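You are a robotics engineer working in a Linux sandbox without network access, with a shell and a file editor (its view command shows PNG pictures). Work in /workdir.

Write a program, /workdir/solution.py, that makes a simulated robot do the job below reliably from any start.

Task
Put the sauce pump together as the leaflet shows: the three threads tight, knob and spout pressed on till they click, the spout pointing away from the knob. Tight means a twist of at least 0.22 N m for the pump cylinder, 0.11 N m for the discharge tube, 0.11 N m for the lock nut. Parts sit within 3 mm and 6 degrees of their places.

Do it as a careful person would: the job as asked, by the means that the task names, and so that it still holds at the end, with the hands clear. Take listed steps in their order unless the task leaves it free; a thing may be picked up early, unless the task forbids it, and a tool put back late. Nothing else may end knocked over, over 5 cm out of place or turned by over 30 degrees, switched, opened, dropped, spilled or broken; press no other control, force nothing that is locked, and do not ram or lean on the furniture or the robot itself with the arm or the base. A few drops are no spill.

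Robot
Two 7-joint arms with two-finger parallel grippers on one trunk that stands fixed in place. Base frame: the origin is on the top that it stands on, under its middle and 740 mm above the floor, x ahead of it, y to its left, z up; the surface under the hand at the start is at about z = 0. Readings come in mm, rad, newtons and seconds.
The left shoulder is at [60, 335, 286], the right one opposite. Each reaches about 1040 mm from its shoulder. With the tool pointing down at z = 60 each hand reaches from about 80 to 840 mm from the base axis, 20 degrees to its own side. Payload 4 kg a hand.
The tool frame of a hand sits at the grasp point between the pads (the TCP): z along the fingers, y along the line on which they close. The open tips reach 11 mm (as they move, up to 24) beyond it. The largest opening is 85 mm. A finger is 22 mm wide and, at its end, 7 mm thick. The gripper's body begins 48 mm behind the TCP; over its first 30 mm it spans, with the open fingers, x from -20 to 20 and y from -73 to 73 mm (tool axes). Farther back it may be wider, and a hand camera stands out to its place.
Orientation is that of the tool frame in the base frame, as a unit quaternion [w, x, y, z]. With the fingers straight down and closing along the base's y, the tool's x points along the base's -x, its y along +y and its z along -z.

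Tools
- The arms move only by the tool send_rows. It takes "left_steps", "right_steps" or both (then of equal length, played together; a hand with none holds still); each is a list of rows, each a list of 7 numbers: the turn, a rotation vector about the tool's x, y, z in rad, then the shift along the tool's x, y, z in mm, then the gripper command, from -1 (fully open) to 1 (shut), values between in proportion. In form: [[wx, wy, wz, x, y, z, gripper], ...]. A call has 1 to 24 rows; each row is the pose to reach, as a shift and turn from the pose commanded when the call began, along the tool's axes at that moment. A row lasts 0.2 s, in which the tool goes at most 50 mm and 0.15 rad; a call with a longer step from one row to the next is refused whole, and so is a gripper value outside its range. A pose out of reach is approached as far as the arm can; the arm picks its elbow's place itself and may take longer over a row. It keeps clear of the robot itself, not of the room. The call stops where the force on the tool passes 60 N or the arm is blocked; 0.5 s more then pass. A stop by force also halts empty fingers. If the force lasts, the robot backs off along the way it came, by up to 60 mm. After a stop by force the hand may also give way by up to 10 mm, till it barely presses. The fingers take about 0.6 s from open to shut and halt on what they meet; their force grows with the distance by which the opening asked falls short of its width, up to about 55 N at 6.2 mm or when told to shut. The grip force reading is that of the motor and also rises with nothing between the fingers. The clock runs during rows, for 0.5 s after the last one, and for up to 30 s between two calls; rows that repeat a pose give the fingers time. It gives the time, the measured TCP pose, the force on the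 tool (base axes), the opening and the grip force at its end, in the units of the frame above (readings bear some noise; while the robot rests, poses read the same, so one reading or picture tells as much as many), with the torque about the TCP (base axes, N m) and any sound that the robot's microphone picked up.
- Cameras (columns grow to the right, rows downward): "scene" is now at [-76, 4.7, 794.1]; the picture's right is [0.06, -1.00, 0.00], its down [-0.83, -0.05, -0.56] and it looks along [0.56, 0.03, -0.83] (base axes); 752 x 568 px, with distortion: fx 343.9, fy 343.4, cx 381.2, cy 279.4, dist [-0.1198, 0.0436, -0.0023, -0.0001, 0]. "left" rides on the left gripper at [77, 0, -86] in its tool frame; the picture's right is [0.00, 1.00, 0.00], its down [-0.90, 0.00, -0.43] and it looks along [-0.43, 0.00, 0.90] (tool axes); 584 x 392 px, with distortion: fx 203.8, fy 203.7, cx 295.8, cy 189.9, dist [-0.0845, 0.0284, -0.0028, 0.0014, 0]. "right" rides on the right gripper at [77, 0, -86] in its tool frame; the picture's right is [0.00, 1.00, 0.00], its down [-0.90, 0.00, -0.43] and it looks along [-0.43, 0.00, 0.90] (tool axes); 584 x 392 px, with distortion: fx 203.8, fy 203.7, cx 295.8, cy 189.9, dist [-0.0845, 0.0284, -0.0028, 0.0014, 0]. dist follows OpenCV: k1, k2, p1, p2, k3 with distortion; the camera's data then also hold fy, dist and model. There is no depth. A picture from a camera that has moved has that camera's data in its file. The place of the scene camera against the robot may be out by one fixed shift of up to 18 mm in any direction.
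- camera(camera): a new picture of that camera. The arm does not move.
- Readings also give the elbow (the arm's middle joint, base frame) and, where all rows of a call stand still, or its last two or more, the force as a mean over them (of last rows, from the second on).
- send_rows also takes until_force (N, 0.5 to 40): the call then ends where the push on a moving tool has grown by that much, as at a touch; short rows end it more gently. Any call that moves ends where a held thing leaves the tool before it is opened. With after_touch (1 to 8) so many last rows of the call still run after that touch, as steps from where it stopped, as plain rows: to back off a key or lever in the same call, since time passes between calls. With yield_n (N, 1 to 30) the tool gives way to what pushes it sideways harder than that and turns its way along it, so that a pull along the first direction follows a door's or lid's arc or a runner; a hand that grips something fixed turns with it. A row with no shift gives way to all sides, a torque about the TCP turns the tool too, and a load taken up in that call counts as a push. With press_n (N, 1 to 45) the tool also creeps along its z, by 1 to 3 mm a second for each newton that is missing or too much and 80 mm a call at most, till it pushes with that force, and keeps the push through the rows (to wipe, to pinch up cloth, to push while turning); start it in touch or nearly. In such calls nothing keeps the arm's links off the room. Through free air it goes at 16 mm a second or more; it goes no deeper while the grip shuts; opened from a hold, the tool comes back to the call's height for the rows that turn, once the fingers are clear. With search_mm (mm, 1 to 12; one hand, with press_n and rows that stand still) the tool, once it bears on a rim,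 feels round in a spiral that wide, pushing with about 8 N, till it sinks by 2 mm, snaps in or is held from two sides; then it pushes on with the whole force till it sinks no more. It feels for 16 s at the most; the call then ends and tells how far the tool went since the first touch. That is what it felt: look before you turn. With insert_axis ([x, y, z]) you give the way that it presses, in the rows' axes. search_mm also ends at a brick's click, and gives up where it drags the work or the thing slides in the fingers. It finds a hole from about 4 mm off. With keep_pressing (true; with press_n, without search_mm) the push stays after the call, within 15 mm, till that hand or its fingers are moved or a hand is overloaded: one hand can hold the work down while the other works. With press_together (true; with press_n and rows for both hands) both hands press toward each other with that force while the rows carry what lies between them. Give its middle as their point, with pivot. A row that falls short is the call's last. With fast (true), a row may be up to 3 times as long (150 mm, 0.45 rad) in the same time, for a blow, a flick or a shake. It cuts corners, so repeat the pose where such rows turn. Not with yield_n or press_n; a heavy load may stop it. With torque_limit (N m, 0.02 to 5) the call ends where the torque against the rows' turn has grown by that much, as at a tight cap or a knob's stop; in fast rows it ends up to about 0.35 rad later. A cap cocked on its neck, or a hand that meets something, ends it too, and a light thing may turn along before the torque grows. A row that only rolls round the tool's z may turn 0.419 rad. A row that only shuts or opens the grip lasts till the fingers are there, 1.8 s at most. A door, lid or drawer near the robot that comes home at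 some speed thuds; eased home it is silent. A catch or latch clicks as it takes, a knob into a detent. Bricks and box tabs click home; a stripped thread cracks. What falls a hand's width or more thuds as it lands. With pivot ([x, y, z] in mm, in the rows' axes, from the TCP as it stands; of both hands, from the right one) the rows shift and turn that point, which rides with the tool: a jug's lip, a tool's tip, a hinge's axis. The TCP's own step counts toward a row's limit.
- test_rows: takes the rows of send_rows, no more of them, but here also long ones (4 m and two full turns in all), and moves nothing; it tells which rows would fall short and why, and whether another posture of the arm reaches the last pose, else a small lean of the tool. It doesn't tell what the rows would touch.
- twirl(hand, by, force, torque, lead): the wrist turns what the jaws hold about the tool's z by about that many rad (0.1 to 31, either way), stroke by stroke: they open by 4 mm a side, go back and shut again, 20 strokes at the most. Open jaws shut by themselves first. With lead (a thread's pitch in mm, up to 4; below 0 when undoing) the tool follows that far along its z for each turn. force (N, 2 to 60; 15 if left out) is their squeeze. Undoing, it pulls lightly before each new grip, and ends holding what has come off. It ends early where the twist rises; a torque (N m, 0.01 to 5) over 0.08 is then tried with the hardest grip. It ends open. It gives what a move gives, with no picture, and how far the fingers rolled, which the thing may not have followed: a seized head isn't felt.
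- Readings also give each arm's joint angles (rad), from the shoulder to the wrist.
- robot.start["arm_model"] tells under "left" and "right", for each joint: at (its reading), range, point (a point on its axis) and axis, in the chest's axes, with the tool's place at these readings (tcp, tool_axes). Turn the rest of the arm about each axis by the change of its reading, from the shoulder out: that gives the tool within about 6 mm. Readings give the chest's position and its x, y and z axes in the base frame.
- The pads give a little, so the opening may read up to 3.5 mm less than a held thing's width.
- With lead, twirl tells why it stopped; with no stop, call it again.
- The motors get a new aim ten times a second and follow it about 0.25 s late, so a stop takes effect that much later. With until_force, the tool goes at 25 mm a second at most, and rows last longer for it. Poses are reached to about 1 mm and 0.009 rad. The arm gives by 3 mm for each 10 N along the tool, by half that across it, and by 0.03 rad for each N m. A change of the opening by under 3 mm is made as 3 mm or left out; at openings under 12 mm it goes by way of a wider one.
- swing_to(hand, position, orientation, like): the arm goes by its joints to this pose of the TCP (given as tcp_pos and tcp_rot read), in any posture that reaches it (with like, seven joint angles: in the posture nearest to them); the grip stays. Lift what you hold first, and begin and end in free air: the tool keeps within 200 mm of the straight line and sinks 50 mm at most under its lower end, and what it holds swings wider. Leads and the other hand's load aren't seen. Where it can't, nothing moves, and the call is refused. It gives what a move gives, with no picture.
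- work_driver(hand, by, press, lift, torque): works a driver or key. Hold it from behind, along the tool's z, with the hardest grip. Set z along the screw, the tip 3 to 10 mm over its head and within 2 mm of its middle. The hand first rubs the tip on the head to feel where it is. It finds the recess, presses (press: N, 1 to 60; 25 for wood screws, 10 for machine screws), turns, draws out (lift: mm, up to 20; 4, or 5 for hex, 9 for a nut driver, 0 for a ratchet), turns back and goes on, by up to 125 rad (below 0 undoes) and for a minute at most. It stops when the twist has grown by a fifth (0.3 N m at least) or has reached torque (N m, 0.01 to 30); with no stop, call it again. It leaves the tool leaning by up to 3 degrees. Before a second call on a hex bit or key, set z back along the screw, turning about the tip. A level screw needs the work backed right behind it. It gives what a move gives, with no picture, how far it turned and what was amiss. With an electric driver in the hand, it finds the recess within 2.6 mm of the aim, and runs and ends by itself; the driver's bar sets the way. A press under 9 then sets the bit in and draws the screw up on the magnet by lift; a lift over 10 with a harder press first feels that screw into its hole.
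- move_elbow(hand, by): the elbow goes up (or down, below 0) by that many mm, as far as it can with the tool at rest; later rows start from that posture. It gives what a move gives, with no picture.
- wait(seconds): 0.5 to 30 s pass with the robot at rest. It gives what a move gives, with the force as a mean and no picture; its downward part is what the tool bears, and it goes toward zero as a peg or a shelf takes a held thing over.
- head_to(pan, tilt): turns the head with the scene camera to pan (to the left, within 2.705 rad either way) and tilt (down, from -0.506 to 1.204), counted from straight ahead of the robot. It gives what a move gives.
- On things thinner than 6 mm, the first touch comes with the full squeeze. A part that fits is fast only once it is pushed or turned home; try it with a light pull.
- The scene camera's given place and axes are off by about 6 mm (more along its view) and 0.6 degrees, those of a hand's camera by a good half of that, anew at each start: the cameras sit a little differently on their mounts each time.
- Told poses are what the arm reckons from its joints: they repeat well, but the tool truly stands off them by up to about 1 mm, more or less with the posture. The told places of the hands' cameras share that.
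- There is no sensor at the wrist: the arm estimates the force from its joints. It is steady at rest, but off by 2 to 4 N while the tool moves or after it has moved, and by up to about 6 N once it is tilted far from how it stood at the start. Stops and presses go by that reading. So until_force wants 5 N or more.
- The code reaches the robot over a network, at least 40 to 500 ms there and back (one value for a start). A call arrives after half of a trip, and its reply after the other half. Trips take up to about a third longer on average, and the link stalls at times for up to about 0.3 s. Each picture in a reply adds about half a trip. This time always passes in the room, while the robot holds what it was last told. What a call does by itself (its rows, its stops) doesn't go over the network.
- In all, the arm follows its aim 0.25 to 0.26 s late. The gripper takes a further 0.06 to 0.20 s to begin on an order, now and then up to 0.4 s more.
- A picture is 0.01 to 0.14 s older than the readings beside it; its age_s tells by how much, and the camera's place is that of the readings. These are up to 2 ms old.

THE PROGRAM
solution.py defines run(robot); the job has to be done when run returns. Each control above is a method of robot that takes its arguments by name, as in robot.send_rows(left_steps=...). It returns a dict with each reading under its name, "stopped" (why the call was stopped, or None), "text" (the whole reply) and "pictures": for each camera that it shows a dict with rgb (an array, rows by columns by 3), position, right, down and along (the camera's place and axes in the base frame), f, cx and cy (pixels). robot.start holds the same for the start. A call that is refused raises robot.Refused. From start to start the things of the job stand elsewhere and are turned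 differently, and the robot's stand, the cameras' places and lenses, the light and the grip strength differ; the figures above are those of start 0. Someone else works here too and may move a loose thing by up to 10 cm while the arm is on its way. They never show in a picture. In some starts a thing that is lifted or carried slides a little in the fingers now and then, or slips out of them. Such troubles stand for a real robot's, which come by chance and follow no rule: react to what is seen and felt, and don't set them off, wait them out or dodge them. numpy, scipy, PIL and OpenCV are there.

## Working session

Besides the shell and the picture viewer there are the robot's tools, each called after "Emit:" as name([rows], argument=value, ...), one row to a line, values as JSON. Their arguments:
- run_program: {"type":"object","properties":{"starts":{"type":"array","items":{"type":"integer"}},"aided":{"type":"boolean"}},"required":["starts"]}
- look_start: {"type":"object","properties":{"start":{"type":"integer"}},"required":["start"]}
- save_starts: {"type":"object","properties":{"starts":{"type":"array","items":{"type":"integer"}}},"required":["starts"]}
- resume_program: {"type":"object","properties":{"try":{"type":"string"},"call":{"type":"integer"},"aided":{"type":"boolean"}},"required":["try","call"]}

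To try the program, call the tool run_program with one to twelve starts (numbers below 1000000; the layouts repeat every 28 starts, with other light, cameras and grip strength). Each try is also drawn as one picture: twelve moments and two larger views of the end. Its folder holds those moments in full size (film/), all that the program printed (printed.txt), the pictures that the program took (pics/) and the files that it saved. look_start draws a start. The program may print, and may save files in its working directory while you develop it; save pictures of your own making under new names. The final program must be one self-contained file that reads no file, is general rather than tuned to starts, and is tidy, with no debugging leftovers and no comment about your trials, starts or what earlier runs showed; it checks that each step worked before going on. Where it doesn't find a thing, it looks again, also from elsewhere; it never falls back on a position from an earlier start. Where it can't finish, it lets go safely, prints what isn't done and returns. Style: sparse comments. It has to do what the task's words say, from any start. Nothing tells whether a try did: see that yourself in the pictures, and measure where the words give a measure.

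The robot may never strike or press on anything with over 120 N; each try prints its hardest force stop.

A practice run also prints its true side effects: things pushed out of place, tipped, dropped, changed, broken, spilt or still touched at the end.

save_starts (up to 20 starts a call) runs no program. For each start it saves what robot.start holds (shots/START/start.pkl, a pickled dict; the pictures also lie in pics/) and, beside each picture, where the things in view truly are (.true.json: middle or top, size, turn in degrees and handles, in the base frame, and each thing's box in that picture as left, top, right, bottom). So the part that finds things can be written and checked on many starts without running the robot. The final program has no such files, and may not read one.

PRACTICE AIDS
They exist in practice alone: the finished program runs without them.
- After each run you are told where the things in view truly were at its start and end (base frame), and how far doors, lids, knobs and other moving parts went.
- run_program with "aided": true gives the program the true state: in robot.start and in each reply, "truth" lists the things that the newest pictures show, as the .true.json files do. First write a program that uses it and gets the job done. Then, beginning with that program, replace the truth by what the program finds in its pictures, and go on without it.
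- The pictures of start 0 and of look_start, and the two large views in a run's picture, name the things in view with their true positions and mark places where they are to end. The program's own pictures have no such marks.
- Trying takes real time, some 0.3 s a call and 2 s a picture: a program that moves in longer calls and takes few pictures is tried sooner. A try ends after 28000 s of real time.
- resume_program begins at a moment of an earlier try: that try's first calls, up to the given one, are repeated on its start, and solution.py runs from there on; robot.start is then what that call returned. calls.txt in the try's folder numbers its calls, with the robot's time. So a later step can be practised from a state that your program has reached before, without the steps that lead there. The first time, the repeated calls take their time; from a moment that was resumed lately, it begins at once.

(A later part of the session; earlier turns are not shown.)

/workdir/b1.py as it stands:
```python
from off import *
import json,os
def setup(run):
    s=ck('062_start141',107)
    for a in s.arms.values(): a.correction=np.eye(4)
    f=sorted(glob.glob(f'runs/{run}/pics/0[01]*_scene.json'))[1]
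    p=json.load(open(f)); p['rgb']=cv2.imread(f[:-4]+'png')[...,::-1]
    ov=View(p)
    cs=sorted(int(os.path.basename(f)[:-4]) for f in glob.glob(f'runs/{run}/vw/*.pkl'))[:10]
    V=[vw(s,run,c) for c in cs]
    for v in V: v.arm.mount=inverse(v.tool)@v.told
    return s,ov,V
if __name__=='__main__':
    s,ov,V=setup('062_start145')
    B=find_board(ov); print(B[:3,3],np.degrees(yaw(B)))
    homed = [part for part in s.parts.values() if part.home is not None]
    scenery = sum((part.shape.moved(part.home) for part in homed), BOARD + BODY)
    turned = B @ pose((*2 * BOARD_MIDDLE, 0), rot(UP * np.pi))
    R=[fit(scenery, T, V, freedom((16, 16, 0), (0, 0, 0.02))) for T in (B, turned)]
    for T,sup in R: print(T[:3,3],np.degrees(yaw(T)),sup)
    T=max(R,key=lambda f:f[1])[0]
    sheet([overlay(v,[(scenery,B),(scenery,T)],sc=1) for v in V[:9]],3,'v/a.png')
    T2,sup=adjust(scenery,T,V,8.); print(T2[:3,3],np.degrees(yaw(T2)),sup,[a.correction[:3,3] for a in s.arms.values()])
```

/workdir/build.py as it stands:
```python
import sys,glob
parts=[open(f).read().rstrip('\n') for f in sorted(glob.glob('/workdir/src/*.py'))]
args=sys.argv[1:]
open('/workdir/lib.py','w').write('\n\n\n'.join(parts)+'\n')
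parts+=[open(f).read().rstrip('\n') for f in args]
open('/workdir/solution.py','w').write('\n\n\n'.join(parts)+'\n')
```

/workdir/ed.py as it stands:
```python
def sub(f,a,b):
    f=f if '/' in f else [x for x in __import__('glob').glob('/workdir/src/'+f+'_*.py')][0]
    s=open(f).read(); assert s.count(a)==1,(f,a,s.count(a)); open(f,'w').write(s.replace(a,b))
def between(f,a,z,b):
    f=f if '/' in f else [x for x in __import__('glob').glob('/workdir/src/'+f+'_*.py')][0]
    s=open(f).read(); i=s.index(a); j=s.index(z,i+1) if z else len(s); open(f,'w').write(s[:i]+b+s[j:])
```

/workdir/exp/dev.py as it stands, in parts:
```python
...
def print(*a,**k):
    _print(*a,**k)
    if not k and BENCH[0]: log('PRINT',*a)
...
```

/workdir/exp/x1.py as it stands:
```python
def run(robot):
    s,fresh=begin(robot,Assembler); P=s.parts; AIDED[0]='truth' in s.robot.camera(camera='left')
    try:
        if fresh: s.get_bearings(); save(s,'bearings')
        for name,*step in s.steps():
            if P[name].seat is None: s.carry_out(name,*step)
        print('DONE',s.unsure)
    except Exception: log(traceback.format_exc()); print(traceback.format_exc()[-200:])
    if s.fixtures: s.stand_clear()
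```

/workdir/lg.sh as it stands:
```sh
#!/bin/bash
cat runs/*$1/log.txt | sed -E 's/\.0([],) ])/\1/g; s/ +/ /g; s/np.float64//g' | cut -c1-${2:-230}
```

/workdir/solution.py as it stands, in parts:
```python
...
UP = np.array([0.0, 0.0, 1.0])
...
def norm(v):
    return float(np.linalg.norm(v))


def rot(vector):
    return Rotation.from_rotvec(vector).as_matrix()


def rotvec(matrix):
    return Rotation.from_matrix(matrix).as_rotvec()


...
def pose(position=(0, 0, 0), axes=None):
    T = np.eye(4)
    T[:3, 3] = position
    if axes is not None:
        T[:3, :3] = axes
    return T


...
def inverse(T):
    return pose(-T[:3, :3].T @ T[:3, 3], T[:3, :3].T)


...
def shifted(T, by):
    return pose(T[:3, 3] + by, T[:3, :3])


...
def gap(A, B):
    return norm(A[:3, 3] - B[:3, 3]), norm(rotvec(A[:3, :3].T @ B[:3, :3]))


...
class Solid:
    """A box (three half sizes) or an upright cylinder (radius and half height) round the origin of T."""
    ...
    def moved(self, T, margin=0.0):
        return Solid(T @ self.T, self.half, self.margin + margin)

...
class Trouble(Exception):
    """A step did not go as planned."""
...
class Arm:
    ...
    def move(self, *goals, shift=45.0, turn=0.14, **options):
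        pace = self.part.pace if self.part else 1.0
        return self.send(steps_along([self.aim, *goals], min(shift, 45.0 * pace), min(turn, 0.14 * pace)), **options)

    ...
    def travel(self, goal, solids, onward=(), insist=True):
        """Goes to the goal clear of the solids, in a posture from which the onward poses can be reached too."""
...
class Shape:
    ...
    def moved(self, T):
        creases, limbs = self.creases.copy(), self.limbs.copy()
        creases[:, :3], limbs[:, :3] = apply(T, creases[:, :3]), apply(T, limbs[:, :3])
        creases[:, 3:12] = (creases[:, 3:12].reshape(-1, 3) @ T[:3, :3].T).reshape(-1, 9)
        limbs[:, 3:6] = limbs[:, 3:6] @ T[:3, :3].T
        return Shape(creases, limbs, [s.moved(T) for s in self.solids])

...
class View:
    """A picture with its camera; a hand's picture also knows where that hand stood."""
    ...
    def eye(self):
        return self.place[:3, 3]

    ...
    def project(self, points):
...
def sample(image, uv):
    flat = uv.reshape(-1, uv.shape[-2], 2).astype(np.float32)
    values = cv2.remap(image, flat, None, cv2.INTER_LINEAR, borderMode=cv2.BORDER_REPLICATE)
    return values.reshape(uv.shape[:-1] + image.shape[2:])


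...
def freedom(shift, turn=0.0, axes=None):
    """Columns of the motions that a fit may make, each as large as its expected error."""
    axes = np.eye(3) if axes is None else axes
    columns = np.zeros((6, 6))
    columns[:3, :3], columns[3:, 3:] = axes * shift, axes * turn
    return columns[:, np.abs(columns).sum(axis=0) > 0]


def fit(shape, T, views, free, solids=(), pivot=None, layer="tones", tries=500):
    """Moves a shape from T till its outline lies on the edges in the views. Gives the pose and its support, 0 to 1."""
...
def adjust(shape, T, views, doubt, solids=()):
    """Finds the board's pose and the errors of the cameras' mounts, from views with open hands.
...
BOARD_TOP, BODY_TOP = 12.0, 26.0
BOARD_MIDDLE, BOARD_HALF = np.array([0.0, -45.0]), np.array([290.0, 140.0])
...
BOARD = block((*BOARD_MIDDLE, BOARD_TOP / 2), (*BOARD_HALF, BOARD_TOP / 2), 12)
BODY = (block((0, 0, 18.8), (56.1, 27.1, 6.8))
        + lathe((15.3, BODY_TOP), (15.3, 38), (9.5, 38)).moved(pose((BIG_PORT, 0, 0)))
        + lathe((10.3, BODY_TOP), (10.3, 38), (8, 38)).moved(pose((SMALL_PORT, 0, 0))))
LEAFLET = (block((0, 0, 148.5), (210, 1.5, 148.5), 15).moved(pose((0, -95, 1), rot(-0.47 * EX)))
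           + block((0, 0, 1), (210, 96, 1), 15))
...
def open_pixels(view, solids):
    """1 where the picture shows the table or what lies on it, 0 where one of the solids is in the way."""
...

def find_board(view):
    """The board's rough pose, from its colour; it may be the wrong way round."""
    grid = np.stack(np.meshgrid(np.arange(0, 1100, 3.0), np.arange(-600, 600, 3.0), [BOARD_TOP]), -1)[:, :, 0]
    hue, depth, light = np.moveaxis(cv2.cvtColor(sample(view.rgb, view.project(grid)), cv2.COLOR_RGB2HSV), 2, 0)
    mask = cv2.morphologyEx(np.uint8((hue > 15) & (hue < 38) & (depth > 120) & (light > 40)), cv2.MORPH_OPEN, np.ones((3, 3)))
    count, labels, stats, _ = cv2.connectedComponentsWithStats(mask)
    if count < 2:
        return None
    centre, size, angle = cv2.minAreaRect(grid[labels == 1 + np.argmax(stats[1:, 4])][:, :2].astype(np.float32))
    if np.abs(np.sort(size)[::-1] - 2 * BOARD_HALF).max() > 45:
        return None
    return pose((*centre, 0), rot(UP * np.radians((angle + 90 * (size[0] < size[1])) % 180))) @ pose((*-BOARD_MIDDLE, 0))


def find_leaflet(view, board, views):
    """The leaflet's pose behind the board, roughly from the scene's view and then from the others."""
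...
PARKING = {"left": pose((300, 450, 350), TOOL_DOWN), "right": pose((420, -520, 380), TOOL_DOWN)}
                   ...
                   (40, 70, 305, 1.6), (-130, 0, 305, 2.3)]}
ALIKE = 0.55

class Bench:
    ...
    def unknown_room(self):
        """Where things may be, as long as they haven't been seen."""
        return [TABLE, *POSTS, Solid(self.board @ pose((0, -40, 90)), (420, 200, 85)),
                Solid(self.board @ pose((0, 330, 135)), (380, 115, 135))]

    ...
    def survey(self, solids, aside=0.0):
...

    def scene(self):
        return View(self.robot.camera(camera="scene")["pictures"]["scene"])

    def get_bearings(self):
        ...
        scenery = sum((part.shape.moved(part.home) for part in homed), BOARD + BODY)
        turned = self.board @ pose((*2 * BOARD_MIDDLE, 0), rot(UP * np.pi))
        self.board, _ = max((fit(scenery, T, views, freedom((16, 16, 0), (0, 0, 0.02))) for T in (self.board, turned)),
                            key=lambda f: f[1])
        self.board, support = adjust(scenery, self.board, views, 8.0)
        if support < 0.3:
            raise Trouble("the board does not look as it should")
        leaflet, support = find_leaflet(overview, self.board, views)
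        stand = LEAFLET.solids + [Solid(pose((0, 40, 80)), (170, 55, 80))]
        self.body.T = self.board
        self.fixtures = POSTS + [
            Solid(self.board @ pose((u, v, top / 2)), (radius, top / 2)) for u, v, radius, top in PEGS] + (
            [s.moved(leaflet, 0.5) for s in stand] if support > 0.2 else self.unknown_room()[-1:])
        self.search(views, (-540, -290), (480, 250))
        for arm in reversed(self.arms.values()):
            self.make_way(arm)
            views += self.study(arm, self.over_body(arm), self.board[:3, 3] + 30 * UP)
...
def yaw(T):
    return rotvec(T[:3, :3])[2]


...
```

```bash
cd /workdir && sed -n 290,560p src/k_steps.py
```

```text
            self.push(arm, tool[2, 3] - (4 if part.round else 12), 53.0)
        arm.grip(30.0)
        arm.move(shifted(arm.T, 50 * UP))
        self.last = arm

    def pick(self, part, u, z):
        """Fetches the part. Gives the arm and the seat on the pump, spun to suit that hand."""
        arm, seat = self.fetch(part, self.body.T @ pose((u, 0, z)))
        return arm, pose((u, 0, z), self.body.T[:3, :3].T @ seat[:3, :3])

    def take_hold(self, part, turn=0.0):
        """Grips a part that is on the pump, so that it can be turned by that much."""
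        off = self.inspect(part)[1]
        part.T = shifted(part.T, UP * max(0.0, off[2, 3] - 1)) @ roll(0.0 if part.round else yaw(off))
        plan = self.plan(part, part.grasps(True), [(part.T @ roll(turn), 0.0)])[1]
        if not plan:
            raise Trouble(f"no hand can take the {part.name}")
        arm, way, part.T, _ = plan
        self.make_way(arm)
        self.close_on(arm, part, way)
        part.seat = None
        return arm

    def swivel(self, part, turn):
        """Turns the plate or the spout about the discharge tube."""
        seat, arm = part.seat, self.take_hold(part, turn)
        try:
            arm.move(self.body.T @ about_tube(turn) @ inverse(self.body.T) @ arm.aim, turn=0.02)
        finally:
            self.release(arm, seat[0, 3], seat[2, 3])

    def release(self, arm, u, z):
        part, self.last = arm.part, arm
        self.let_go(arm)
        part.seat = pose((u, 0, z))
        self.released.add(part.name)
        self.place_pump(self.body.T)

    def inspect(self, part):
        """Looks at a part on the pump. Tells whether it is there, and gives its pose as seen from its seat."""
        top, arm = apply(part.T, UP * part.height), self.last
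        self.make_way(arm)
        views = self.study(arm, pose(top + 45 * UP, axes_from(-UP, arm.T[:3, 0])), top, aside=(15 if part is self.plate else -25) * EX)
        seat = part.seat
        if part is not self.plate:
            part.seat, part.T = None, None
        self.sight_pump(views)
        others, found = self.things(part), []
        free = freedom((0.6, 0.6, 1.5), 0.02) if part.round else freedom((1.2, 1.2, 1.5), (0.02, 0.02, 0.08))
        for rise in (0.0, 4.0, 9.0, -10.0)[:3 + (part.name == "second collar")]:
            for turn in (0.0,) if part.round else (0.0, -0.12, -0.25) if part is self.plate else SPINS:
                T, support = fit(part.shape, shifted(self.body.T @ about_tube(turn) @ seat, rise * UP), views, free, others,
                                 UP * part.height / 2, part.layer, 150)
                found.append((support / part.usual - 0.01 * max(rise, 0) - 0.05 * (turn != 0), T))
        likeness, T = max(found, key=lambda f: f[0])
        likeness = max((likeness + tint(part, T, views, others)) / 2, 0.0 if isinstance(part, Ball) else likeness)
        part.seat = seat
        self.place_pump(self.body.T)
        off = inverse(part.T) @ T
        self.likeness = likeness
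        return likeness > ALIKE and off[2, 3] > -6, off

    def drop_in(self, part, u, z, mouth, low=None):
        """Lowers a part to its seat, or to `low` where the fingers can go no deeper."""
        if part.seat is None:
            arm, seat = self.pick(part, u, low or z)
            self.insert(arm, seat, mouth, mouth - seat[2, 3] - 1.5 * bool(low))
            self.release(arm, u, z)
        self.check(part)

    def steer_down(self, part, u, z, mouth, low):
        """Takes a part down the rod, then steers it over the tube (the plate) or into the plate's hole (the bush)."""
        if part.seat is None:
            arm, seat = self.pick(part, u, low)
            self.insert(arm, seat if part.round else about_tube(0.02) @ seat, ROD_TOP, ROD_TOP - mouth - 9)
        else:
            arm = self.take_hold(part)
            arm.move(shifted(arm.T, UP * max(4.0, self.body.T[2, 3] + mouth + 4 - (arm.T @ arm.held)[2, 3])), shift=4.0)
        T = arm.T @ arm.held
        place = np.r_[T[:2, 3], self.body.T[2, 3] + mouth]
        if part.round:
            plate = self.plate
            seen, _ = fit(plate.shape, plate.T, [arm.picture()], freedom((1, 1, 0), (0, 0, 0.015)), self.things(plate))
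            place = apply(seen, (u, 0, plate.height))
        depth = mouth - low
        entered = self.feel_in(arm, self.tool_for(arm, pose(place, T[:3, :3])), depth, min(0.6 * depth, 3.5), NUDGES)
        self.release(arm, u, z)
        if self.check(part)[2, 3] > 2.2 or not entered:
            raise Trouble(f"the {part.name} would not go down to its seat")

    def screw_on(self, part, u, z, mouth, thread):
        if part.seat is None:
            arm, seat = self.pick(part, u, z + thread.pitch * thread.turns)
            start = seat[2, 3]
            turned = self.insert(arm, seat, mouth, mouth - start + 1, lambda _: self.start_thread(arm, start, mouth)) / TURN
        else:
            arm, turned = self.take_hold(part), 0.0
        try:
            self.screw(arm, thread, turned)
        finally:
            self.release(arm, u, z)
        self.check(part)

    def press_on(self, part, u, z, mouth):
        if part.seat is None:
            arm, seat = self.pick(part, u, z)
            self.heard.clear()
            self.insert(arm, seat, mouth, 6.0 if part.round else 9.0)
            if part.round:
                self.push(arm, self.tool_for(arm, self.body.T @ seat)[2, 3] - 3, 26.0)
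            self.release(arm, u, z)
        for presses in range(4):
            askew = self.straighten(part)
            if self.clicked() or presses == 3:
                break
            self.press_home(part)
        if not self.clicked():
            self.unsure.append(f"no click was heard from the {part.name}")
        if abs(askew) > 0.1:
            self.unsure.append(f"the {part.name} seems to point {np.degrees(abs(askew)):.0f} degrees aside")

    def straighten(self, part):
        """Checks a part on the pump and, if it is the spout and still loose, turns it roughly away from the knob."""
        for _ in range(9):
            askew = yaw(self.check(part)) * (not part.round)
            if abs(askew) < 0.3 or self.clicked():
                return askew
            self.swivel(part, -np.clip(askew, -0.5, 0.5))
        raise Trouble(f"the {part.name} would not point the right way")

    def true_plate(self, low, high, margin):
        """Measures how far the plate's big hole lies beside the rod. Tells whether it had to be turned into that range."""
        plate, turned = self.plate, False
        for tries_left in (2, 1, 0):
            there, off = self.inspect(plate)
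            if not there:
                self.unsure.append("the plate is hard to make out on the pump")
                break
            plate.seat = plate.seat @ pose(off[:3, 3] * (1, 1, 0)) @ roll(yaw(off))
            self.place_pump(self.body.T)
            aside = apply(plate.seat, BIG_PORT * EX)[1]
            if low < aside < high or not tries_left:
                break
            self.swivel(plate, (aside - np.clip(aside, low + margin, high - margin)) / (SMALL_PORT - BIG_PORT))
            turned = True
        return turned

    def lay_plate(self, part, *how):
        """The lock nut will take the plate round a little, so it is laid a little the other way."""
        self.steer_down(part, *how)
        self.true_plate(-2.9, -0.9, 1.0)

    def lock_plate(self, part, *how):
        if not self.locked:
            self.screw_on(part, *how)
            self.locked = True
        if self.true_plate(-2.3, 2.3, 1.3):
            self.unsure.append("the plate had to be turned after it was locked, which may have eased the discharge tube")

    def steps(self):
        """The leaflet's steps: part, means, place along the pump, height of the seat, and what the means needs."""
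        return [("white ball", self.drop_in, BIG_PORT, 26.0, BOSS_TOP, 35.5),
                ("blue ball", self.drop_in, SMALL_PORT, 26.0, BOSS_TOP, 35.5),
                ("seal", self.drop_in, BIG_PORT, 26.0, BOSS_TOP, 33.5),
                ("cylinder", self.screw_on, BIG_PORT, 31.0, BOSS_TOP, CYLINDER_THREAD),
                ("discharge tube", self.screw_on, SMALL_PORT, 26.0, BOSS_TOP, TUBE_THREAD),
                ("plunger", self.drop_in, BIG_PORT, 50.0, CYLINDER_TOP),
                ("bridge plate", self.lay_plate, 0.0, 116.0, TUBE_TOP, 116.0),
                ("lock nut", self.lock_plate, SMALL_PORT, 121.0, TUBE_TOP, NUT_THREAD),
                ("guide bush", self.steer_down, BIG_PORT, 116.0, PLATE_TOP, 118.5),
                ("first collar", self.drop_in, BIG_PORT, 131.0, ROD_TOP, 153.0),
                ("second collar", self.drop_in, BIG_PORT, 141.0, ROD_TOP, 153.0),
                ("spring", self.drop_in, BIG_PORT, 151.0, ROD_TOP, 153.0),
                ("washer", self.drop_in, BIG_PORT, 201.0, ROD_TOP, 204.0),
                ("knob", self.press_on, BIG_PORT, 208.5, ROD_TOP),
                ("spout", self.press_on, SMALL_PORT, 143.0, TUBE_TOP)]

    def check(self, part):
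        """Makes sure that a part let go on the pump is there and has not fallen elsewhere. Gives its pose from its seat."""
        there, off = self.inspect(part)
        if not there:
            near, part.seat, part.T = part.centre * (1, 1, 0), None, None
            self.locate(part, near)
            raise Trouble(f"the {part.name} is not on the pump")
        return off

    def look_for_dropped(self, arm, u, z):
        part = arm.part
        near = apply(arm.T @ arm.held, part.middle) * (1, 1, 0)
        if norm(near[:2] - apply(self.body.T, (u, 0, 0))[:2]) < 30:
            self.release(arm, u, z)
            self.heard.clear()
            self.check(part)
        else:
            self.let_go(arm)
            part.T = None
            self.locate(part, near)

    def recover(self, part, u, z, trouble):
        """Empties the hands and looks again at what the trouble may have changed."""
        for arm in self.arms.values():
            if arm.part and isinstance(trouble, Dropped):
                self.look_for_dropped(arm, u, z)
            elif arm.part:
                self.set_aside(arm)
        if isinstance(trouble, Reversed):
            part.T, part.sided = part.end_over_end(part.T), True
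        elif not isinstance(trouble, (Dropped, Missing)):
            self.find_pump()
            if part.seat is None and part.T is not None:
                self.look_again(part)

    def carry_out(self, name, step, u, z, *how):
        part, troubles = self.parts[name], []
        while len(troubles) < 8 and sum(isinstance(trouble, Missing) for trouble in troubles) < 3:
            try:
                if troubles:
                    self.recover(part, u, z, troubles[-1])
                if troubles and isinstance(troubles[-1], Missing) and name in self.released:
                    self.unsure.append(f"the {name} is hard to see on the pump, though it lies nowhere else")
                    part.seat = pose((u, 0, z))
                    return self.place_pump(self.body.T)
                return step(part, u, z, *how)
            except (Trouble, Dropped, self.robot.Refused) as trouble:
                troubles.append(trouble)
                print(f"{name}: {trouble}")
        raise Trouble(f"the {name} could not be mounted")

    def stand_clear(self):
        for arm in self.arms.values():
            try:
                if arm.part:
                    self.set_aside(arm)
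            except (Trouble, Dropped, self.robot.Refused):
                self.let_go(arm)
            try:
                arm.travel(PARKING[arm.name], self.solids())
            except (Trouble, self.robot.Refused) as trouble:
                print(trouble)


def run(robot):
    bench = Assembler(robot)
    steps = bench.steps()
    try:
        bench.get_bearings()
        while steps:
            bench.carry_out(*steps[0])
            steps.pop(0)
        print(f"All steps are done, but {'; '.join(bench.unsure)}." if bench.unsure else "The pump is put together.")
    except (Trouble, robot.Refused, ValueError, IndexError) as trouble:
        print(f"Stopped: {trouble}. Not done: {', '.join(step[0] for step in steps)}.")
    if bench.fixtures:
        bench.stand_clear()
```

```bash
cd /workdir && export OMP_NUM_THREADS=1 OPENBLAS_NUM_THREADS=1 && cat > p1.py <<'E'
from ed import *
between('h','def find_board(view):','    count, labels','''def find_board(views):
    """The board's rough pose, from its colour; it may be the wrong way round."""
    grid = np.stack(np.meshgrid(np.arange(0, 1100, 3.0), np.arange(-600, 600, 3.0), [BOARD_TOP]), -1)[:, :, 0]
    votes = np.zeros(grid.shape[:2])
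    for view in views:
        uv = view.project(grid).astype(np.float32)
        hue, depth, light = np.moveaxis(cv2.cvtColor(sample(view.rgb, uv), cv2.COLOR_RGB2HSV), 2, 0)
        yellow = (hue > 15) & (hue < 38) & (depth > 120) & (light > 40)
        votes += (yellow - 0.4) * cv2.remap(open_pixels(view, view.blinds), uv, None, cv2.INTER_NEAREST)
    mask = cv2.morphologyEx(np.uint8(votes > 0), cv2.MORPH_OPEN, np.ones((3, 3)))
''')
between('i','    def scene(self):','        stand = LEAFLET','''    def overview(self):
        """A picture of the scene camera that shows the board, and the board's rough pose in it."""
        for tilt in (None, 1.15, 0.8):
            if tilt:
                self.robot.head_to(pan=0.0, tilt=tilt)
            view = View(self.robot.camera(camera="scene")["pictures"]["scene"])
            if (board := find_board([view])) is not None:
                return view, board
        raise Trouble("the board is not to be seen")

    def survey_board(self, scenery):
        """Measures the board's pose with the hands' cameras, and how these sit on the hands. Gives their views."""
        views = []
        for aside in (0.0, -30.0, -60.0):
            views += self.survey(self.unknown_room(), aside)
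            guesses = [T @ turn for T in (find_board(views), self.board) if T is not None for turn in BOARD_TURNS]
            board, support = max((fit(scenery, T, views, freedom((12, 12, 0), (0, 0, 0.02))) for T in guesses), key=lambda f: f[1])
            if support > 0.13:
                board, support = adjust(scenery, board, views, 8.0)
            if support > 0.3:
                self.board = board
                return views
        raise Trouble("the board does not look as it should")

    def get_bearings(self):
        """Finds the board, the leaflet and the parts."""
        for arm in self.arms.values():
            arm.move(shifted(arm.T, UP * max(1.0, 360 - arm.T[2, 3])))
        for arm in self.arms.values():
            arm.travel(PARKING[arm.name], [Solid(pose((500, 0, 0)), (2000, 2000, 280))])
        overview, rough = self.overview()
        self.board = rough
        homed = [part for part in self.parts.values() if part.home is not None]
        scenery = sum((part.shape.moved(part.home) for part in homed), BOARD + BODY)
        views = self.survey_board(scenery)
        overview.error = min((self.board @ inverse(rough @ turn) for turn in BOARD_TURNS), key=lambda T: norm(rotvec(T[:3, :3])))
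        leaflet, support = find_leaflet(overview, self.board, views)
''')
sub('i','ALIKE = 0.55','BOARD_TURNS = (np.eye(4), pose((*2 * BOARD_MIDDLE, 0), rot(UP * np.pi)))\nALIKE = 0.55')
E
python3 p1.py && cp solution.py /tmp/sol_062.py && python3 build.py exp/dev.py exp/x1.py && cat > b2.py <<'E'
from b1 import *
import time
for run in sorted(glob.glob('runs/062_*')):
    run=run[5:]
    s,ov,V=setup(run)
    t=time.process_time()
    B=find_board([ov]); H=find_board(V)
    homed = [part for part in s.parts.values() if part.home is not None]
    scenery = sum((part.shape.moved(part.home) for part in homed), BOARD + BODY)
    R=[fit(scenery, T@turn, V, freedom((12, 12, 0), (0, 0, 0.02))) for T in (H,B) if T is not None for turn in BOARD_TURNS]
    T=max(R,key=lambda f:f[1])[0]
    T2,sup=adjust(scenery,T,V,8.)
    L0,s0=find_leaflet(ov,T2,V)
    ov.error = min((T2 @ inverse(B @ turn) for turn in BOARD_TURNS), key=lambda T: norm(rotvec(T[:3, :3])))
    L,s1=find_leaflet(ov,T2,V)
    print(run,'scene',(inverse(T2)@B)[:2,3].round(),'%.1f'%np.degrees(yaw(inverse(T2)@B)),'hand',None if H is None else ((inverse(T2)@H)[:2,3].round(),'%.1f'%np.degrees(yaw(inverse(T2)@H))),[round(r[1],2) for r in R],'adj %.2f'%sup,'leaf %.2f %.2f'%(s0,s1),(inverse(T2)@L)[:2,3].round(),gap(L0,L)[0].round(),'%.0fs'%(time.process_time()-t))
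E
python3 b2.py
```

```text
Traceback (most recent call last):
  File "/workdir/b2.py", line 16, in <module>
    print(run,'scene',(inverse(T2)@B)[:2,3].round(),'%.1f'%np.degrees(yaw(inverse(T2)@B)),'hand',None if H is None else ((inverse(T2)@H)[:2,3].round(),'%.1f'%np.degrees(yaw(inverse(T2)@H))),[round(r[1],2) for r in R],'adj %.2f'%sup,'leaf %.2f %.2f'%(s0,s1),(inverse(T2)@L)[:2,3].round(),gap(L0,L)[0].round(),'%.0fs'%(time.process_time()-t))
                                                                                                                                                                                                                                                                                               ^^^^^^^^^^^^^^^^^^
AttributeError: 'float' object has no attribute 'round'
```

```bash
cd /workdir && ./lg.sh 062_start158 260 | grep -n -E "checkpoint|true_plate|swivel|tighten|inspect bridge|PRINT" | cut -c1-900
```

```text
4:[171s c51] === checkpoint bearings
15:[221s c79] === checkpoint white ball
30:[317s c123] === checkpoint blue ball
43:[376s c153] === checkpoint seal
64:[634s c292] tighten True need 0.29 M-2 w40 g38 (0.4); M2 w39.6 g36 (0.3); M-15 w39.6 g37 (0.3); M9 w39.6 g37 (0.2); M0 w39.6 g36 (0.3); M6 w39.6 g36 (0.2); M4 w39.6 g36 (0.7); M0 w39.6 g36 (1); M6 w39.6 g37 (0.9); M9 w39.6 g36 (1.4); M8 w39.6 g36 (1.6); M20 w3
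68:[647s c300] === checkpoint cylinder
88:[875s c464] tighten True need 0.08 M-6 w24 g38 (-0.7); M-1 w24 g38 (-0.7); M-9 w24 g38 (-0.9); M-7 w24 g37 (-0.8); M0 w24 g38 (-0.7); M8 w24 g38 (-0.9); M3 w24 g38 (-1); M7 w24 g38 (-0.8); M12 w24 g38 (-0.6); M16 w24 g37 (-0.8); M9 w24 g38 (-0.8); M22 w24 g38 
92:[889s c472] === checkpoint discharge tube
103:[945s c500] === checkpoint plunger
113:[1022s c537] inspect bridge plate like 1.16 d [-0.1 -0.7 0.4] rot [-0.6 -0.4 2. ] [81, 82] True
115:[1030s c541] inspect bridge plate like 1.18 d [-0.2 -0.7 0.4] rot [-0.7 -0.2 1.9] [85, 86] True
116:[1030s c541] true_plate hole [-24.2 -1.5 116. ] 
118:[1030s c541] === checkpoint bridge plate
147:[1324s c752] tighten True need 0.08 M-6 w26.8 g38 (-0.7); M-25 w26.8 g38 (-0.8); M0 w26.8 g38 (-0.6); M6 w26.8 g37 (-0.6); M-2 w26.8 g38 (-0.7); M0 w26.8 g37 (-0.7); M-3 w26.8 g38 (-0.7); M4 w26.8 g38 (-0.5); M9 w26.8 g38 (-0.2); M13 w26.8 g38 (-0.1); M24 w26.
151:[1351s c763] inspect bridge plate like 1.23 d [-0.3 2.3 0.1] rot [-0.5 0.1 -3.8] [99, 100] True
153:[1361s c767] inspect bridge plate like 1.23 d [-0. -0.3 0.6] rot [-0.5 0. -0. ] [103, 104] True
154:[1372s c773] swivel bridge plate 1.3 
156:[1379s c777] inspect bridge plate like 1.20 d [-0.4 0.6 0.4] rot [-0.6 -0.1 -0.3] [107, 108] True
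157:[1379s c777] true_plate hole [-25. 0.7 116. ] 
159:[1379s c777] === checkpoint lock nut
171:[1446s c813] === checkpoint guide bush
183:[1516s c850] === checkpoint first collar
194:[1580s c880] === checkpoint second collar
205:[1636s c908] === checkpoint spring
216:[1695s c938] === checkpoint washer
229:[1768s c976] === checkpoint knob
244:[1893s c1027] === checkpoint spout
245:[1893s c1027] PRINT DONE ['the plate had to be turned after it was locked, which may have eased the discharge tube']
```

```bash
cd /workdir && export OMP_NUM_THREADS=1 OPENBLAS_NUM_THREADS=1 && sed -i 's/gap(L0,L)\[0\].round()/round(gap(L0,L)[0])/' b2.py && python3 b2.py
```

```text
062_start140 scene [-2. 10.] -0.3 hand (array([-2.,  1.]), '0.1') [0.34, 0.1, 0.31, 0.1] adj 0.67 leaf 0.52 0.52 [-84. 271.] 0 5s
062_start141 scene [-11.  10.] -0.1 hand (array([-2.,  4.]), '-0.5') [0.29, 0.11, 0.28, 0.1] adj 0.70 leaf 0.56 0.56 [ 75. 273.] 0 3s
062_start142 scene [-1. -2.] 0.0 hand (array([0., 1.]), '0.0') [0.43, 0.13, 0.43, 0.13] adj 0.67 leaf 0.52 0.52 [ 32. 267.] 0 3s
062_start143 scene [ -0. -11.] -0.0 hand (array([1., 4.]), '0.4') [0.35, 0.13, 0.35, 0.13] adj 0.66 leaf 0.55 0.55 [-20. 276.] 0 4s
062_start144 scene [-11.  14.] -0.5 hand (array([ 1., -4.]), '-0.4') [0.24, 0.08, 0.23, 0.06] adj 0.64 leaf 0.53 0.53 [-25. 271.] 0 3s
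062_start145 scene [26. 33.] 0.1 hand (array([-1., -1.]), '0.1') [0.41, 0.13, 0.08, 0.08] adj 0.68 leaf 0.47 0.47 [ 44. 254.] 0 3s
062_start147 scene [  2. -10.] 0.2 hand (array([5., 0.]), '-0.1') [0.36, 0.12, 0.35, 0.12] adj 0.67 leaf 0.58 0.57 [ 32. 274.] 0 4s
062_start149 scene [  8. -13.] 0.1 hand (array([ 4., -4.]), '-0.4') [0.24, 0.11, 0.24, 0.1] adj 0.53 leaf 0.39 0.40 [ 98. 255.] 11 4s
062_start150 scene [-12.  -5.] 0.0 hand (array([1., 2.]), '0.3') [0.39, 0.12, 0.39, 0.12] adj 0.62 leaf 0.50 0.50 [-98. 261.] 0 5s
062_start158 scene [-15. -22.] 0.0 hand (array([-0., -2.]), '-0.4') [0.36, 0.11, 0.36, 0.11] adj 0.69 leaf 0.58 0.58 [-51. 273.] 0 5s
062_start163 scene [  4. -18.] 0.3 hand (array([-3., -2.]), '-0.1') [0.38, 0.13, 0.38, 0.13] adj 0.65 leaf 0.56 0.56 [ 33. 283.] 0 5s
062_start167 scene [-1.  1.] 0.4 hand (array([ 2., -4.]), '-0.5') [0.26, 0.11, 0.28, 0.1] adj 0.56 leaf 0.46 0.46 [-57. 272.] 0 5s
```

```bash
cd /workdir && cat lg.sh; for r in runs/062_* runs/05[7-9]_*; do echo "$r: $(grep -h -E 'true_plate|swivel bridge' $r/log.txt 2>/dev/null | sed 's/\[[0-9]*s c[0-9]*\] //; s/true_plate hole//; s/116\.[0-9 ]*//' | tr '\n' ' ' | tr -s ' ' | cut -c1-200)"; done
```

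```text
#!/bin/bash
cat runs/*$1/log.txt | sed -E 's/\.0([],) ])/\1/g; s/ +/ /g; s/np.float64//g' | cut -c1-${2:-230}
runs/062_start140:  [-24.3 -1.4 ] [-24.7 0.6 ] 
runs/062_start141: swivel bridge plate 1.0 [-23.9 -1.2 ] [-24.6 0.9 ] 
runs/062_start142:  [-24.2 -2.2 ] [-24.5 -1.1 ] 
runs/062_start143:  [-24.2 -1.4 ] [-24.6 -0.9 ] 
runs/062_start144:  [-23.3 -1.4 ] [-24.7 1.2 ] 
runs/062_start145: 
runs/062_start147:  [-24.4 -2.9 ] [-24.7 -0.6 ] 
runs/062_start149:  [-23. -1.6 ] [-24.5 1. ] 
runs/062_start150:  [-23.6 -1.1 ] [-24.4 1.4 ] 
runs/062_start158:  [-24.2 -1.5 ] swivel bridge plate 1.3 [-25. 0.7 ] 
runs/062_start163: swivel bridge plate 1.1 [-23.5 -2.2 ] [-24.6 -0.9 ] 
runs/062_start167:  [-23.7 -2.4 ] [-24.8 -0. ] 
runs/057_start84:  [-22.6 -0.4 ] [('ge plate', [-3.3, -11.4, 119.0], 118.0, 0, [116.0, 121.0]), ('cylinder', [-27.4, -4.3, 73.0], -159.0, 0, [31.0, 116.0]), ('rge tube', [32.0, -22.7, 94.0], 153.0, 0, [26.0, 161.0]), (
runs/057_start87: 
runs/058_start120:  [-24.1 -1.8 ] [-24.8 0.6 ] 
runs/058_start136:  [-22.9 -2.2 ] [-24.1 -1. ] 
runs/059_start123: swivel bridge plate 2.3 swivel bridge plate 1.5 [-24.5 -0.6 ] [-24.5 -0.6 ] 
runs/059_start124:  [-23.8 -1.1 ] [-24.9 0.8 ] 
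runs/059_start125: 
runs/059_start126: swivel bridge plate 3.4 [-23.5 -1.7 ] [-24.8 1.7 ] 
runs/059_start127:  [-24.2 -1.4 ] [-24.6 0.5 ] 
runs/059_start128:  [-23.6 -0.9 ] [-24.7 2.2 ] 
runs/059_start129: swivel bridge plate 1.1 [-24.2 -2.1 ] [-24.9 -0.9 ] 
runs/059_start130: swivel bridge plate 4.9 [-22.6 -2.5 ] [-25.2 -2.2 ] 
runs/059_start131:  [-24. -2.7 ] [-24.7 -1. ] 
runs/059_start132: swivel bridge plate 4.0 [-23. -1.7 ] [-22.8 0.2 ] 
runs/059_start133: swivel bridge plate 1.8 swivel bridge plate -3.1 [-23.8 -1.4 ] swivel bridge plate -3.2 swivel bridge plate -1.8 [-22.9 -0.7 ] 
runs/059_start134: 
```

```bash
cd /workdir && sed -n '/checkpoint bridge plate/,/checkpoint lock nut/p' runs/062_start158/log.txt | cut -c1-700
```

```text
[1030s c541] === checkpoint bridge plate
[1030s c541] plan lock nut 0.7s right final w 27.2 pitch 0 tool tilt 1 -> 0 from [ 94.4 -15.2  18.4] t 0.7
[1043s c546] examine lock nut 0.8s True [ 92.7 -14.7  18. ] t 0.0 like 1.07 th [87, 88]
[1052s c551] taken lock nut width 27.1/27.2 now 27.1 grip 37.9
[1066s c556] pump 0.3s sup 0.56 moved 0.4 [-2.7 -0.4] -0.4 [89, 90]
[1066s c556] held lock nut 0.64 d [-0.   -0.15  0.02] [-0.  -0.5  0. ] end [-0.06 -0.14 26.01] th 91
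[1066s c556] mouth off (tool) [ 0.    0.07 -0.  ] [92]
[1078s c564]    probe lock nut sunk 30.9/32.0 end [ 38.7  -0.4 130.1] F [2. 0. 1.] 
[1080s c565]    stroke 5 z 155.6 F [ 0. -2. 14.] M 0.01 w 26.8 g 38.0 
[1085s c569]    fast True
[1096s c576]    stroke 9 z 155.8 F [-1. -3.  1.] M -0.09 w 27.6 g 38.0 
[1106s c583]    stroke 9 z 155.6 F [ 0. -1.  0.] M -0.13 w 28.1 g 38.0 
[1118s c591]    stroke 8 z 154.9 F [ 0. -1.  0.] M -0.15 w 26.8 g 37.6 
[1129s c599]    stroke 10 z 154.4 F [-0.  0. -1.] M -0.06 w 26.4 g 37.8 
[1142s c607]    stroke 9 z 154.1 F [-2. -2. -0.] M 0.06 w 28.1 g 37.8 
[1153s c615]    stroke 9 z 153.6 F [-2. -3.  1.] M -0.03 w 26.8 g 37.8 
[1164s c623]    stroke 8 z 152.8 F [-2. -3. -1.] M 0.00 w 26.8 g 37.9 
[1176s c631]    stroke 9 z 151.6 F [ 0.  0. -2.] M -0.08 w 26.8 g 37.5 
[1188s c639]    stroke 9 z 151.4 F [-2.  2. -1.] M -0.03 w 28.1 g 37.5 
[1198s c646]    stroke 8 z 151.2 F [-2. -3. -1.] M -0.06 w 28.1 g 37.6 
[1209s c654]    stroke 9 z 150.8 F [-2. -2. -0.] M -0.02 w 28.1 g 37.9 
[1218s c660]    stroke 9 z 150.3 F [-2. -1. -1.] M 0.03 w 26.8 g 37.6 
[1230s c668]    stroke 9 z 150.3 F [-2.  1. -3.] M 0.07 w 27.6 g 38.3 
[1242s c676]    stroke 8 z 150.3 F [-4. -1.  0.] M -0.01 w 27.6 g 38.0 
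[1254s c684]    stroke 8 z 148.8 F [-0. -1. -2.] M -0.01 w 27.6 g 37.9 
[1264s c691]    stroke 7 z 148.7 F [-0.  0. -1.] M -0.07 w 26.8 g 37.9 
[1274s c699]    stroke 7 z 148.9 F [-1. -3. -1.] M 0.05 w 28.1 g 37.3 
[1286s c707]    stroke 9 z 148.1 F [-2.  2. -2.] M -0.03 w 28.1 g 37.8 
[1296s c715]    stroke 4 z 148.0 F [-0.  2. -2.] M 0.00 w 28.1 g 37.9 
[1324s c752]    tighten True need 0.08 M-6 w26.8 g38 (-0.7); M-25 w26.8 g38 (-0.8); M0 w26.8 g38 (-0.6); M6 w26.8 g37 (-0.6); M-2 w26.8 g38 (-0.7); M0 w26.8 g37 (-0.7); M-3 w26.8 g38 (-0.7); M4 w26.8 g38 (-0.5); M9 w26.8 g38 (-0.2); M13 w26.8 g38 (-0.1); M24 w26.4 g38 (-0.1); M28 w26.8 g39 (0.0); M20 w26.8 g38 (-0.2); M20 w26.8 g38 (-0.8); M33 w26.8 g38 (-2.0); 
[1337s c758] pump 1.1s sup 0.41 moved 1.8 [-1.6  1.1] -2.0 [93, 94]
[1337s c758] inspect lock nut like 0.99 d [ 0.2 -0.7 -0.6] rot [ 0.1  0.6 -0. ] [95, 96] True
[1351s c763] pump 1.2s sup 0.63 moved 0.9 [-2.5  0.8] -2.6 [97, 98]
[1351s c763] inspect bridge plate like 1.23 d [-0.3  2.3  0.1] rot [-0.5  0.1 -3.8] [99, 100] True
[1361s c767] pump 1.1s sup 0.62 moved 0.1 [-2.6  0.9] -2.6 [101, 102]
[1361s c767] inspect bridge plate like 1.23 d [-0.  -0.3  0.6] rot [-0.5  0.  -0. ] [103, 104] True
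[1372s c773] swivel bridge plate 1.3 
[1379s c777] pump 1.3s sup 0.61 moved 0.8 [-2.   1.4] -2.8 [105, 106]
[1379s c777] inspect bridge plate like 1.20 d [-0.4  0.6  0.4] rot [-0.6 -0.1 -0.3] [107, 108] True
[1379s c777] true_plate hole [-25.    0.7 116. ] 
[1379s c777] 
[1379s c777] === checkpoint lock nut
```

```bash
cd /workdir && for r in runs/062_* runs/059_*; do echo "${r:5}: $(grep -h -E 'true_plate' $r/log.txt | tail -1 | sed 's/\[[0-9]*s c[0-9]*\] //; s/true_plate hole//; s/116\.[0-9 ]*//'| tr -s ' ') $(for p in 'guide bush' washer knob; do grep -h "inspect $p" $r/log.txt | tail -1 | sed -E 's/.*like [0-9.]+ d (\[[^]]*\]) rot (\[[^]]*\]).*/\1r\2/' | tr -s ' '; done | tr '\n' ' ')"; done; ls runs/062_start144 | grep -v ck_; cat runs/062_start144/printed.txt | tail -30 | cut -c1-300
```

```text
062_start140:  [-24.7 0.6 ]  [-0.4 0.3 1.1]r[ 0.3 -0.3 -0. ] [0.1 0.3 0.5]r[ 0.3 -0.2 0. ] [0.2 0.3 1.8]r[-0.1 0.5 0. ] 
062_start141:  [-24.6 0.9 ]  [-0.1 0.4 -0. ]r[0.2 0.1 0. ] [-0.5 0.3 1.5]r[-0.3 -0.2 -0. ] [-0. -0. 2.9]r[0.1 0.1 0. ] 
062_start142:  [-24.5 -1.1 ]  [-0.6 -0.4 0.3]r[ 0.1 -0.3 0. ] [-0.3 -0.5 -1.4]r[ 0.2 -0.2 0. ] [-0.4 -0. -0.1]r[ 0.6 -0.4 0. ] 
062_start143:  [-24.6 -0.9 ]  [-1.1 -1.3 0.2]r[ 0.5 -0.2 -0. ] [-0.7 -0.5 -0.8]r[-0.1 0.1 0. ] [-0.6 -0.5 0.5]r[ 0.6 -0. -0. ] 
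062_start144:  [-24.7 1.2 ]  [-0.3 0.7 0.9]r[0.2 0.3 0. ] [ 0.1 -0.2 1.1]r[0.3 0.1 0. ] [-0.2 -0.1 1.6]r[ 0. -0.3 -0. ] 
062_start145:  
062_start147:  [-24.7 -0.6 ]  [-0.2 -0.6 -0. ]r[ 0.7 -0.1 0. ] [-0.4 0.4 -1. ]r[-0. -0.1 -0. ] [-0.5 0.5 0.4]r[ 0. -0.6 0. ] 
062_start149:  [-24.5 1. ]  [-0.2 -0.3 0. ]r[ 0.5 -0.2 0. ] [ 0.7 -0. -1.1]r[-0.1 0. -0. ] [ 0.2 -0.2 0. ]r[0.1 0. 0. ] 
062_start150:  [-24.4 1.4 ]  [-0.1 0.3 0.8]r[ 0.2 -0.3 -0. ] [-0. -0.4 0.4]r[ 0.3 -0.1 -0. ] [-0.8 -0.2 1.6]r[ 0.3 -0.1 -0. ] 
062_start158:  [-25. 0.7 ]  [ 0.1 -0.2 0.2]r[ 0.3 -0.4 0. ] [ 0.2 -0.3 0.4]r[0.3 0. 0. ] [-0. -0.2 1.2]r[ 0.2 -0.2 0. ] 
062_start163:  [-24.6 -0.9 ]  [ 0.2 -0.1 1.4]r[0.6 0.6 0. ] [ 0.6 -0.2 0.7]r[ 0.1 -0. -0. ] [0. 0.4 1. ]r[ 0. -0.1 0. ] 
062_start167:  [-24.8 -0. ]  [-0.9 -0.3 0.7]r[ 0.7 -0.3 -0. ] [-0.1 -0.1 -0.7]r[ 0.3 -0.1 0. ] [-0.2 0. 0.2]r[0.3 0.1 0. ] 
059_start123:  [-24.5 -0.6 ]  [ 0. -0.3 -0. ]r[ 0. -0.1 0. ] [-0.1 0.1 -0.8]r[ 0.1 -0.1 0. ] [-0.3 -0.6 -0.3]r[ 0.5 -0.5 0. ] 
059_start124:  [-24.9 0.8 ]  [-0.3 0. 0.1]r[ 0.5 -0.6 0. ] [-0.3 0.5 -0.9]r[ 0.1 -0. 0. ] [-0.2 0.1 0.1]r[ 0.4 -0.3 0. ] 
059_start125:  
059_start126:  [-24.8 1.7 ]  [-0.1 0.4 1.4]r[ 0.1 -0.4 -0. ] [-0.6 -0.2 0.5]r[0. 0.4 0. ] [-0.3 -0.2 1.9]r[ 0.1 -0.1 -0. ] 
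059_start127:  [-24.6 0.5 ]  [0.3 0. 2.1]r[ 0.3 -0.2 0. ] [ 0.2 -0.3 -1. ]r[-0. -0.1 0. ] [ 0.2 -0. -0.4]r[ 0.2 -0.2 0. ] 
059_start128:  [-24.7 2.2 ]  [0.1 0.3 0.9]r[ 0.2 -0.1 -0. ] [-0. 0.1 0.1]r[ 0.3 0. -0. ] [0.1 0.1 1.4]r[0.2 0.1 0. ] 
059_start129:  [-24.9 -0.9 ]  [-0.8 0. 1.2]r[ 0.3 -0.7 -0. ] [-0.2 -0.3 -0.2]r[ 0.3 -0.1 0. ] [-0.2 0.1 1. ]r[0. 0.2 0. ] 
059_start130:  [-25.2 -2.2 ]  
059_start131:  [-24.7 -1. ]  [-0.1 -0.6 -0.3]r[ 0.6 -0.2 0. ] [-0.3 0.1 0.3]r[0.3 0.3 0. ] [-0.4 0.2 1.5]r[ 0.3 -0.2 -0. ] 
059_start132:  [-22.8 0.2 ]  [ 0.3 -0.3 0.3]r[ 0.5 -0.2 0. ] [-0.5 -0.2 -1.5]r[0.2 0. 0. ] [-0.1 -0. 0.1]r[ 0.2 -0.5 0. ] 
059_start133:  [-22.9 -0.7 ]  [-1.4 -1.2 11.8]r[-0. -1. -0.] 
059_start134:  
calls.txt
film
film.png
log.txt
pics
printed.txt
solution.py
th
vw
guide bush: the guide bush would not go down to its seat
DONE []
```

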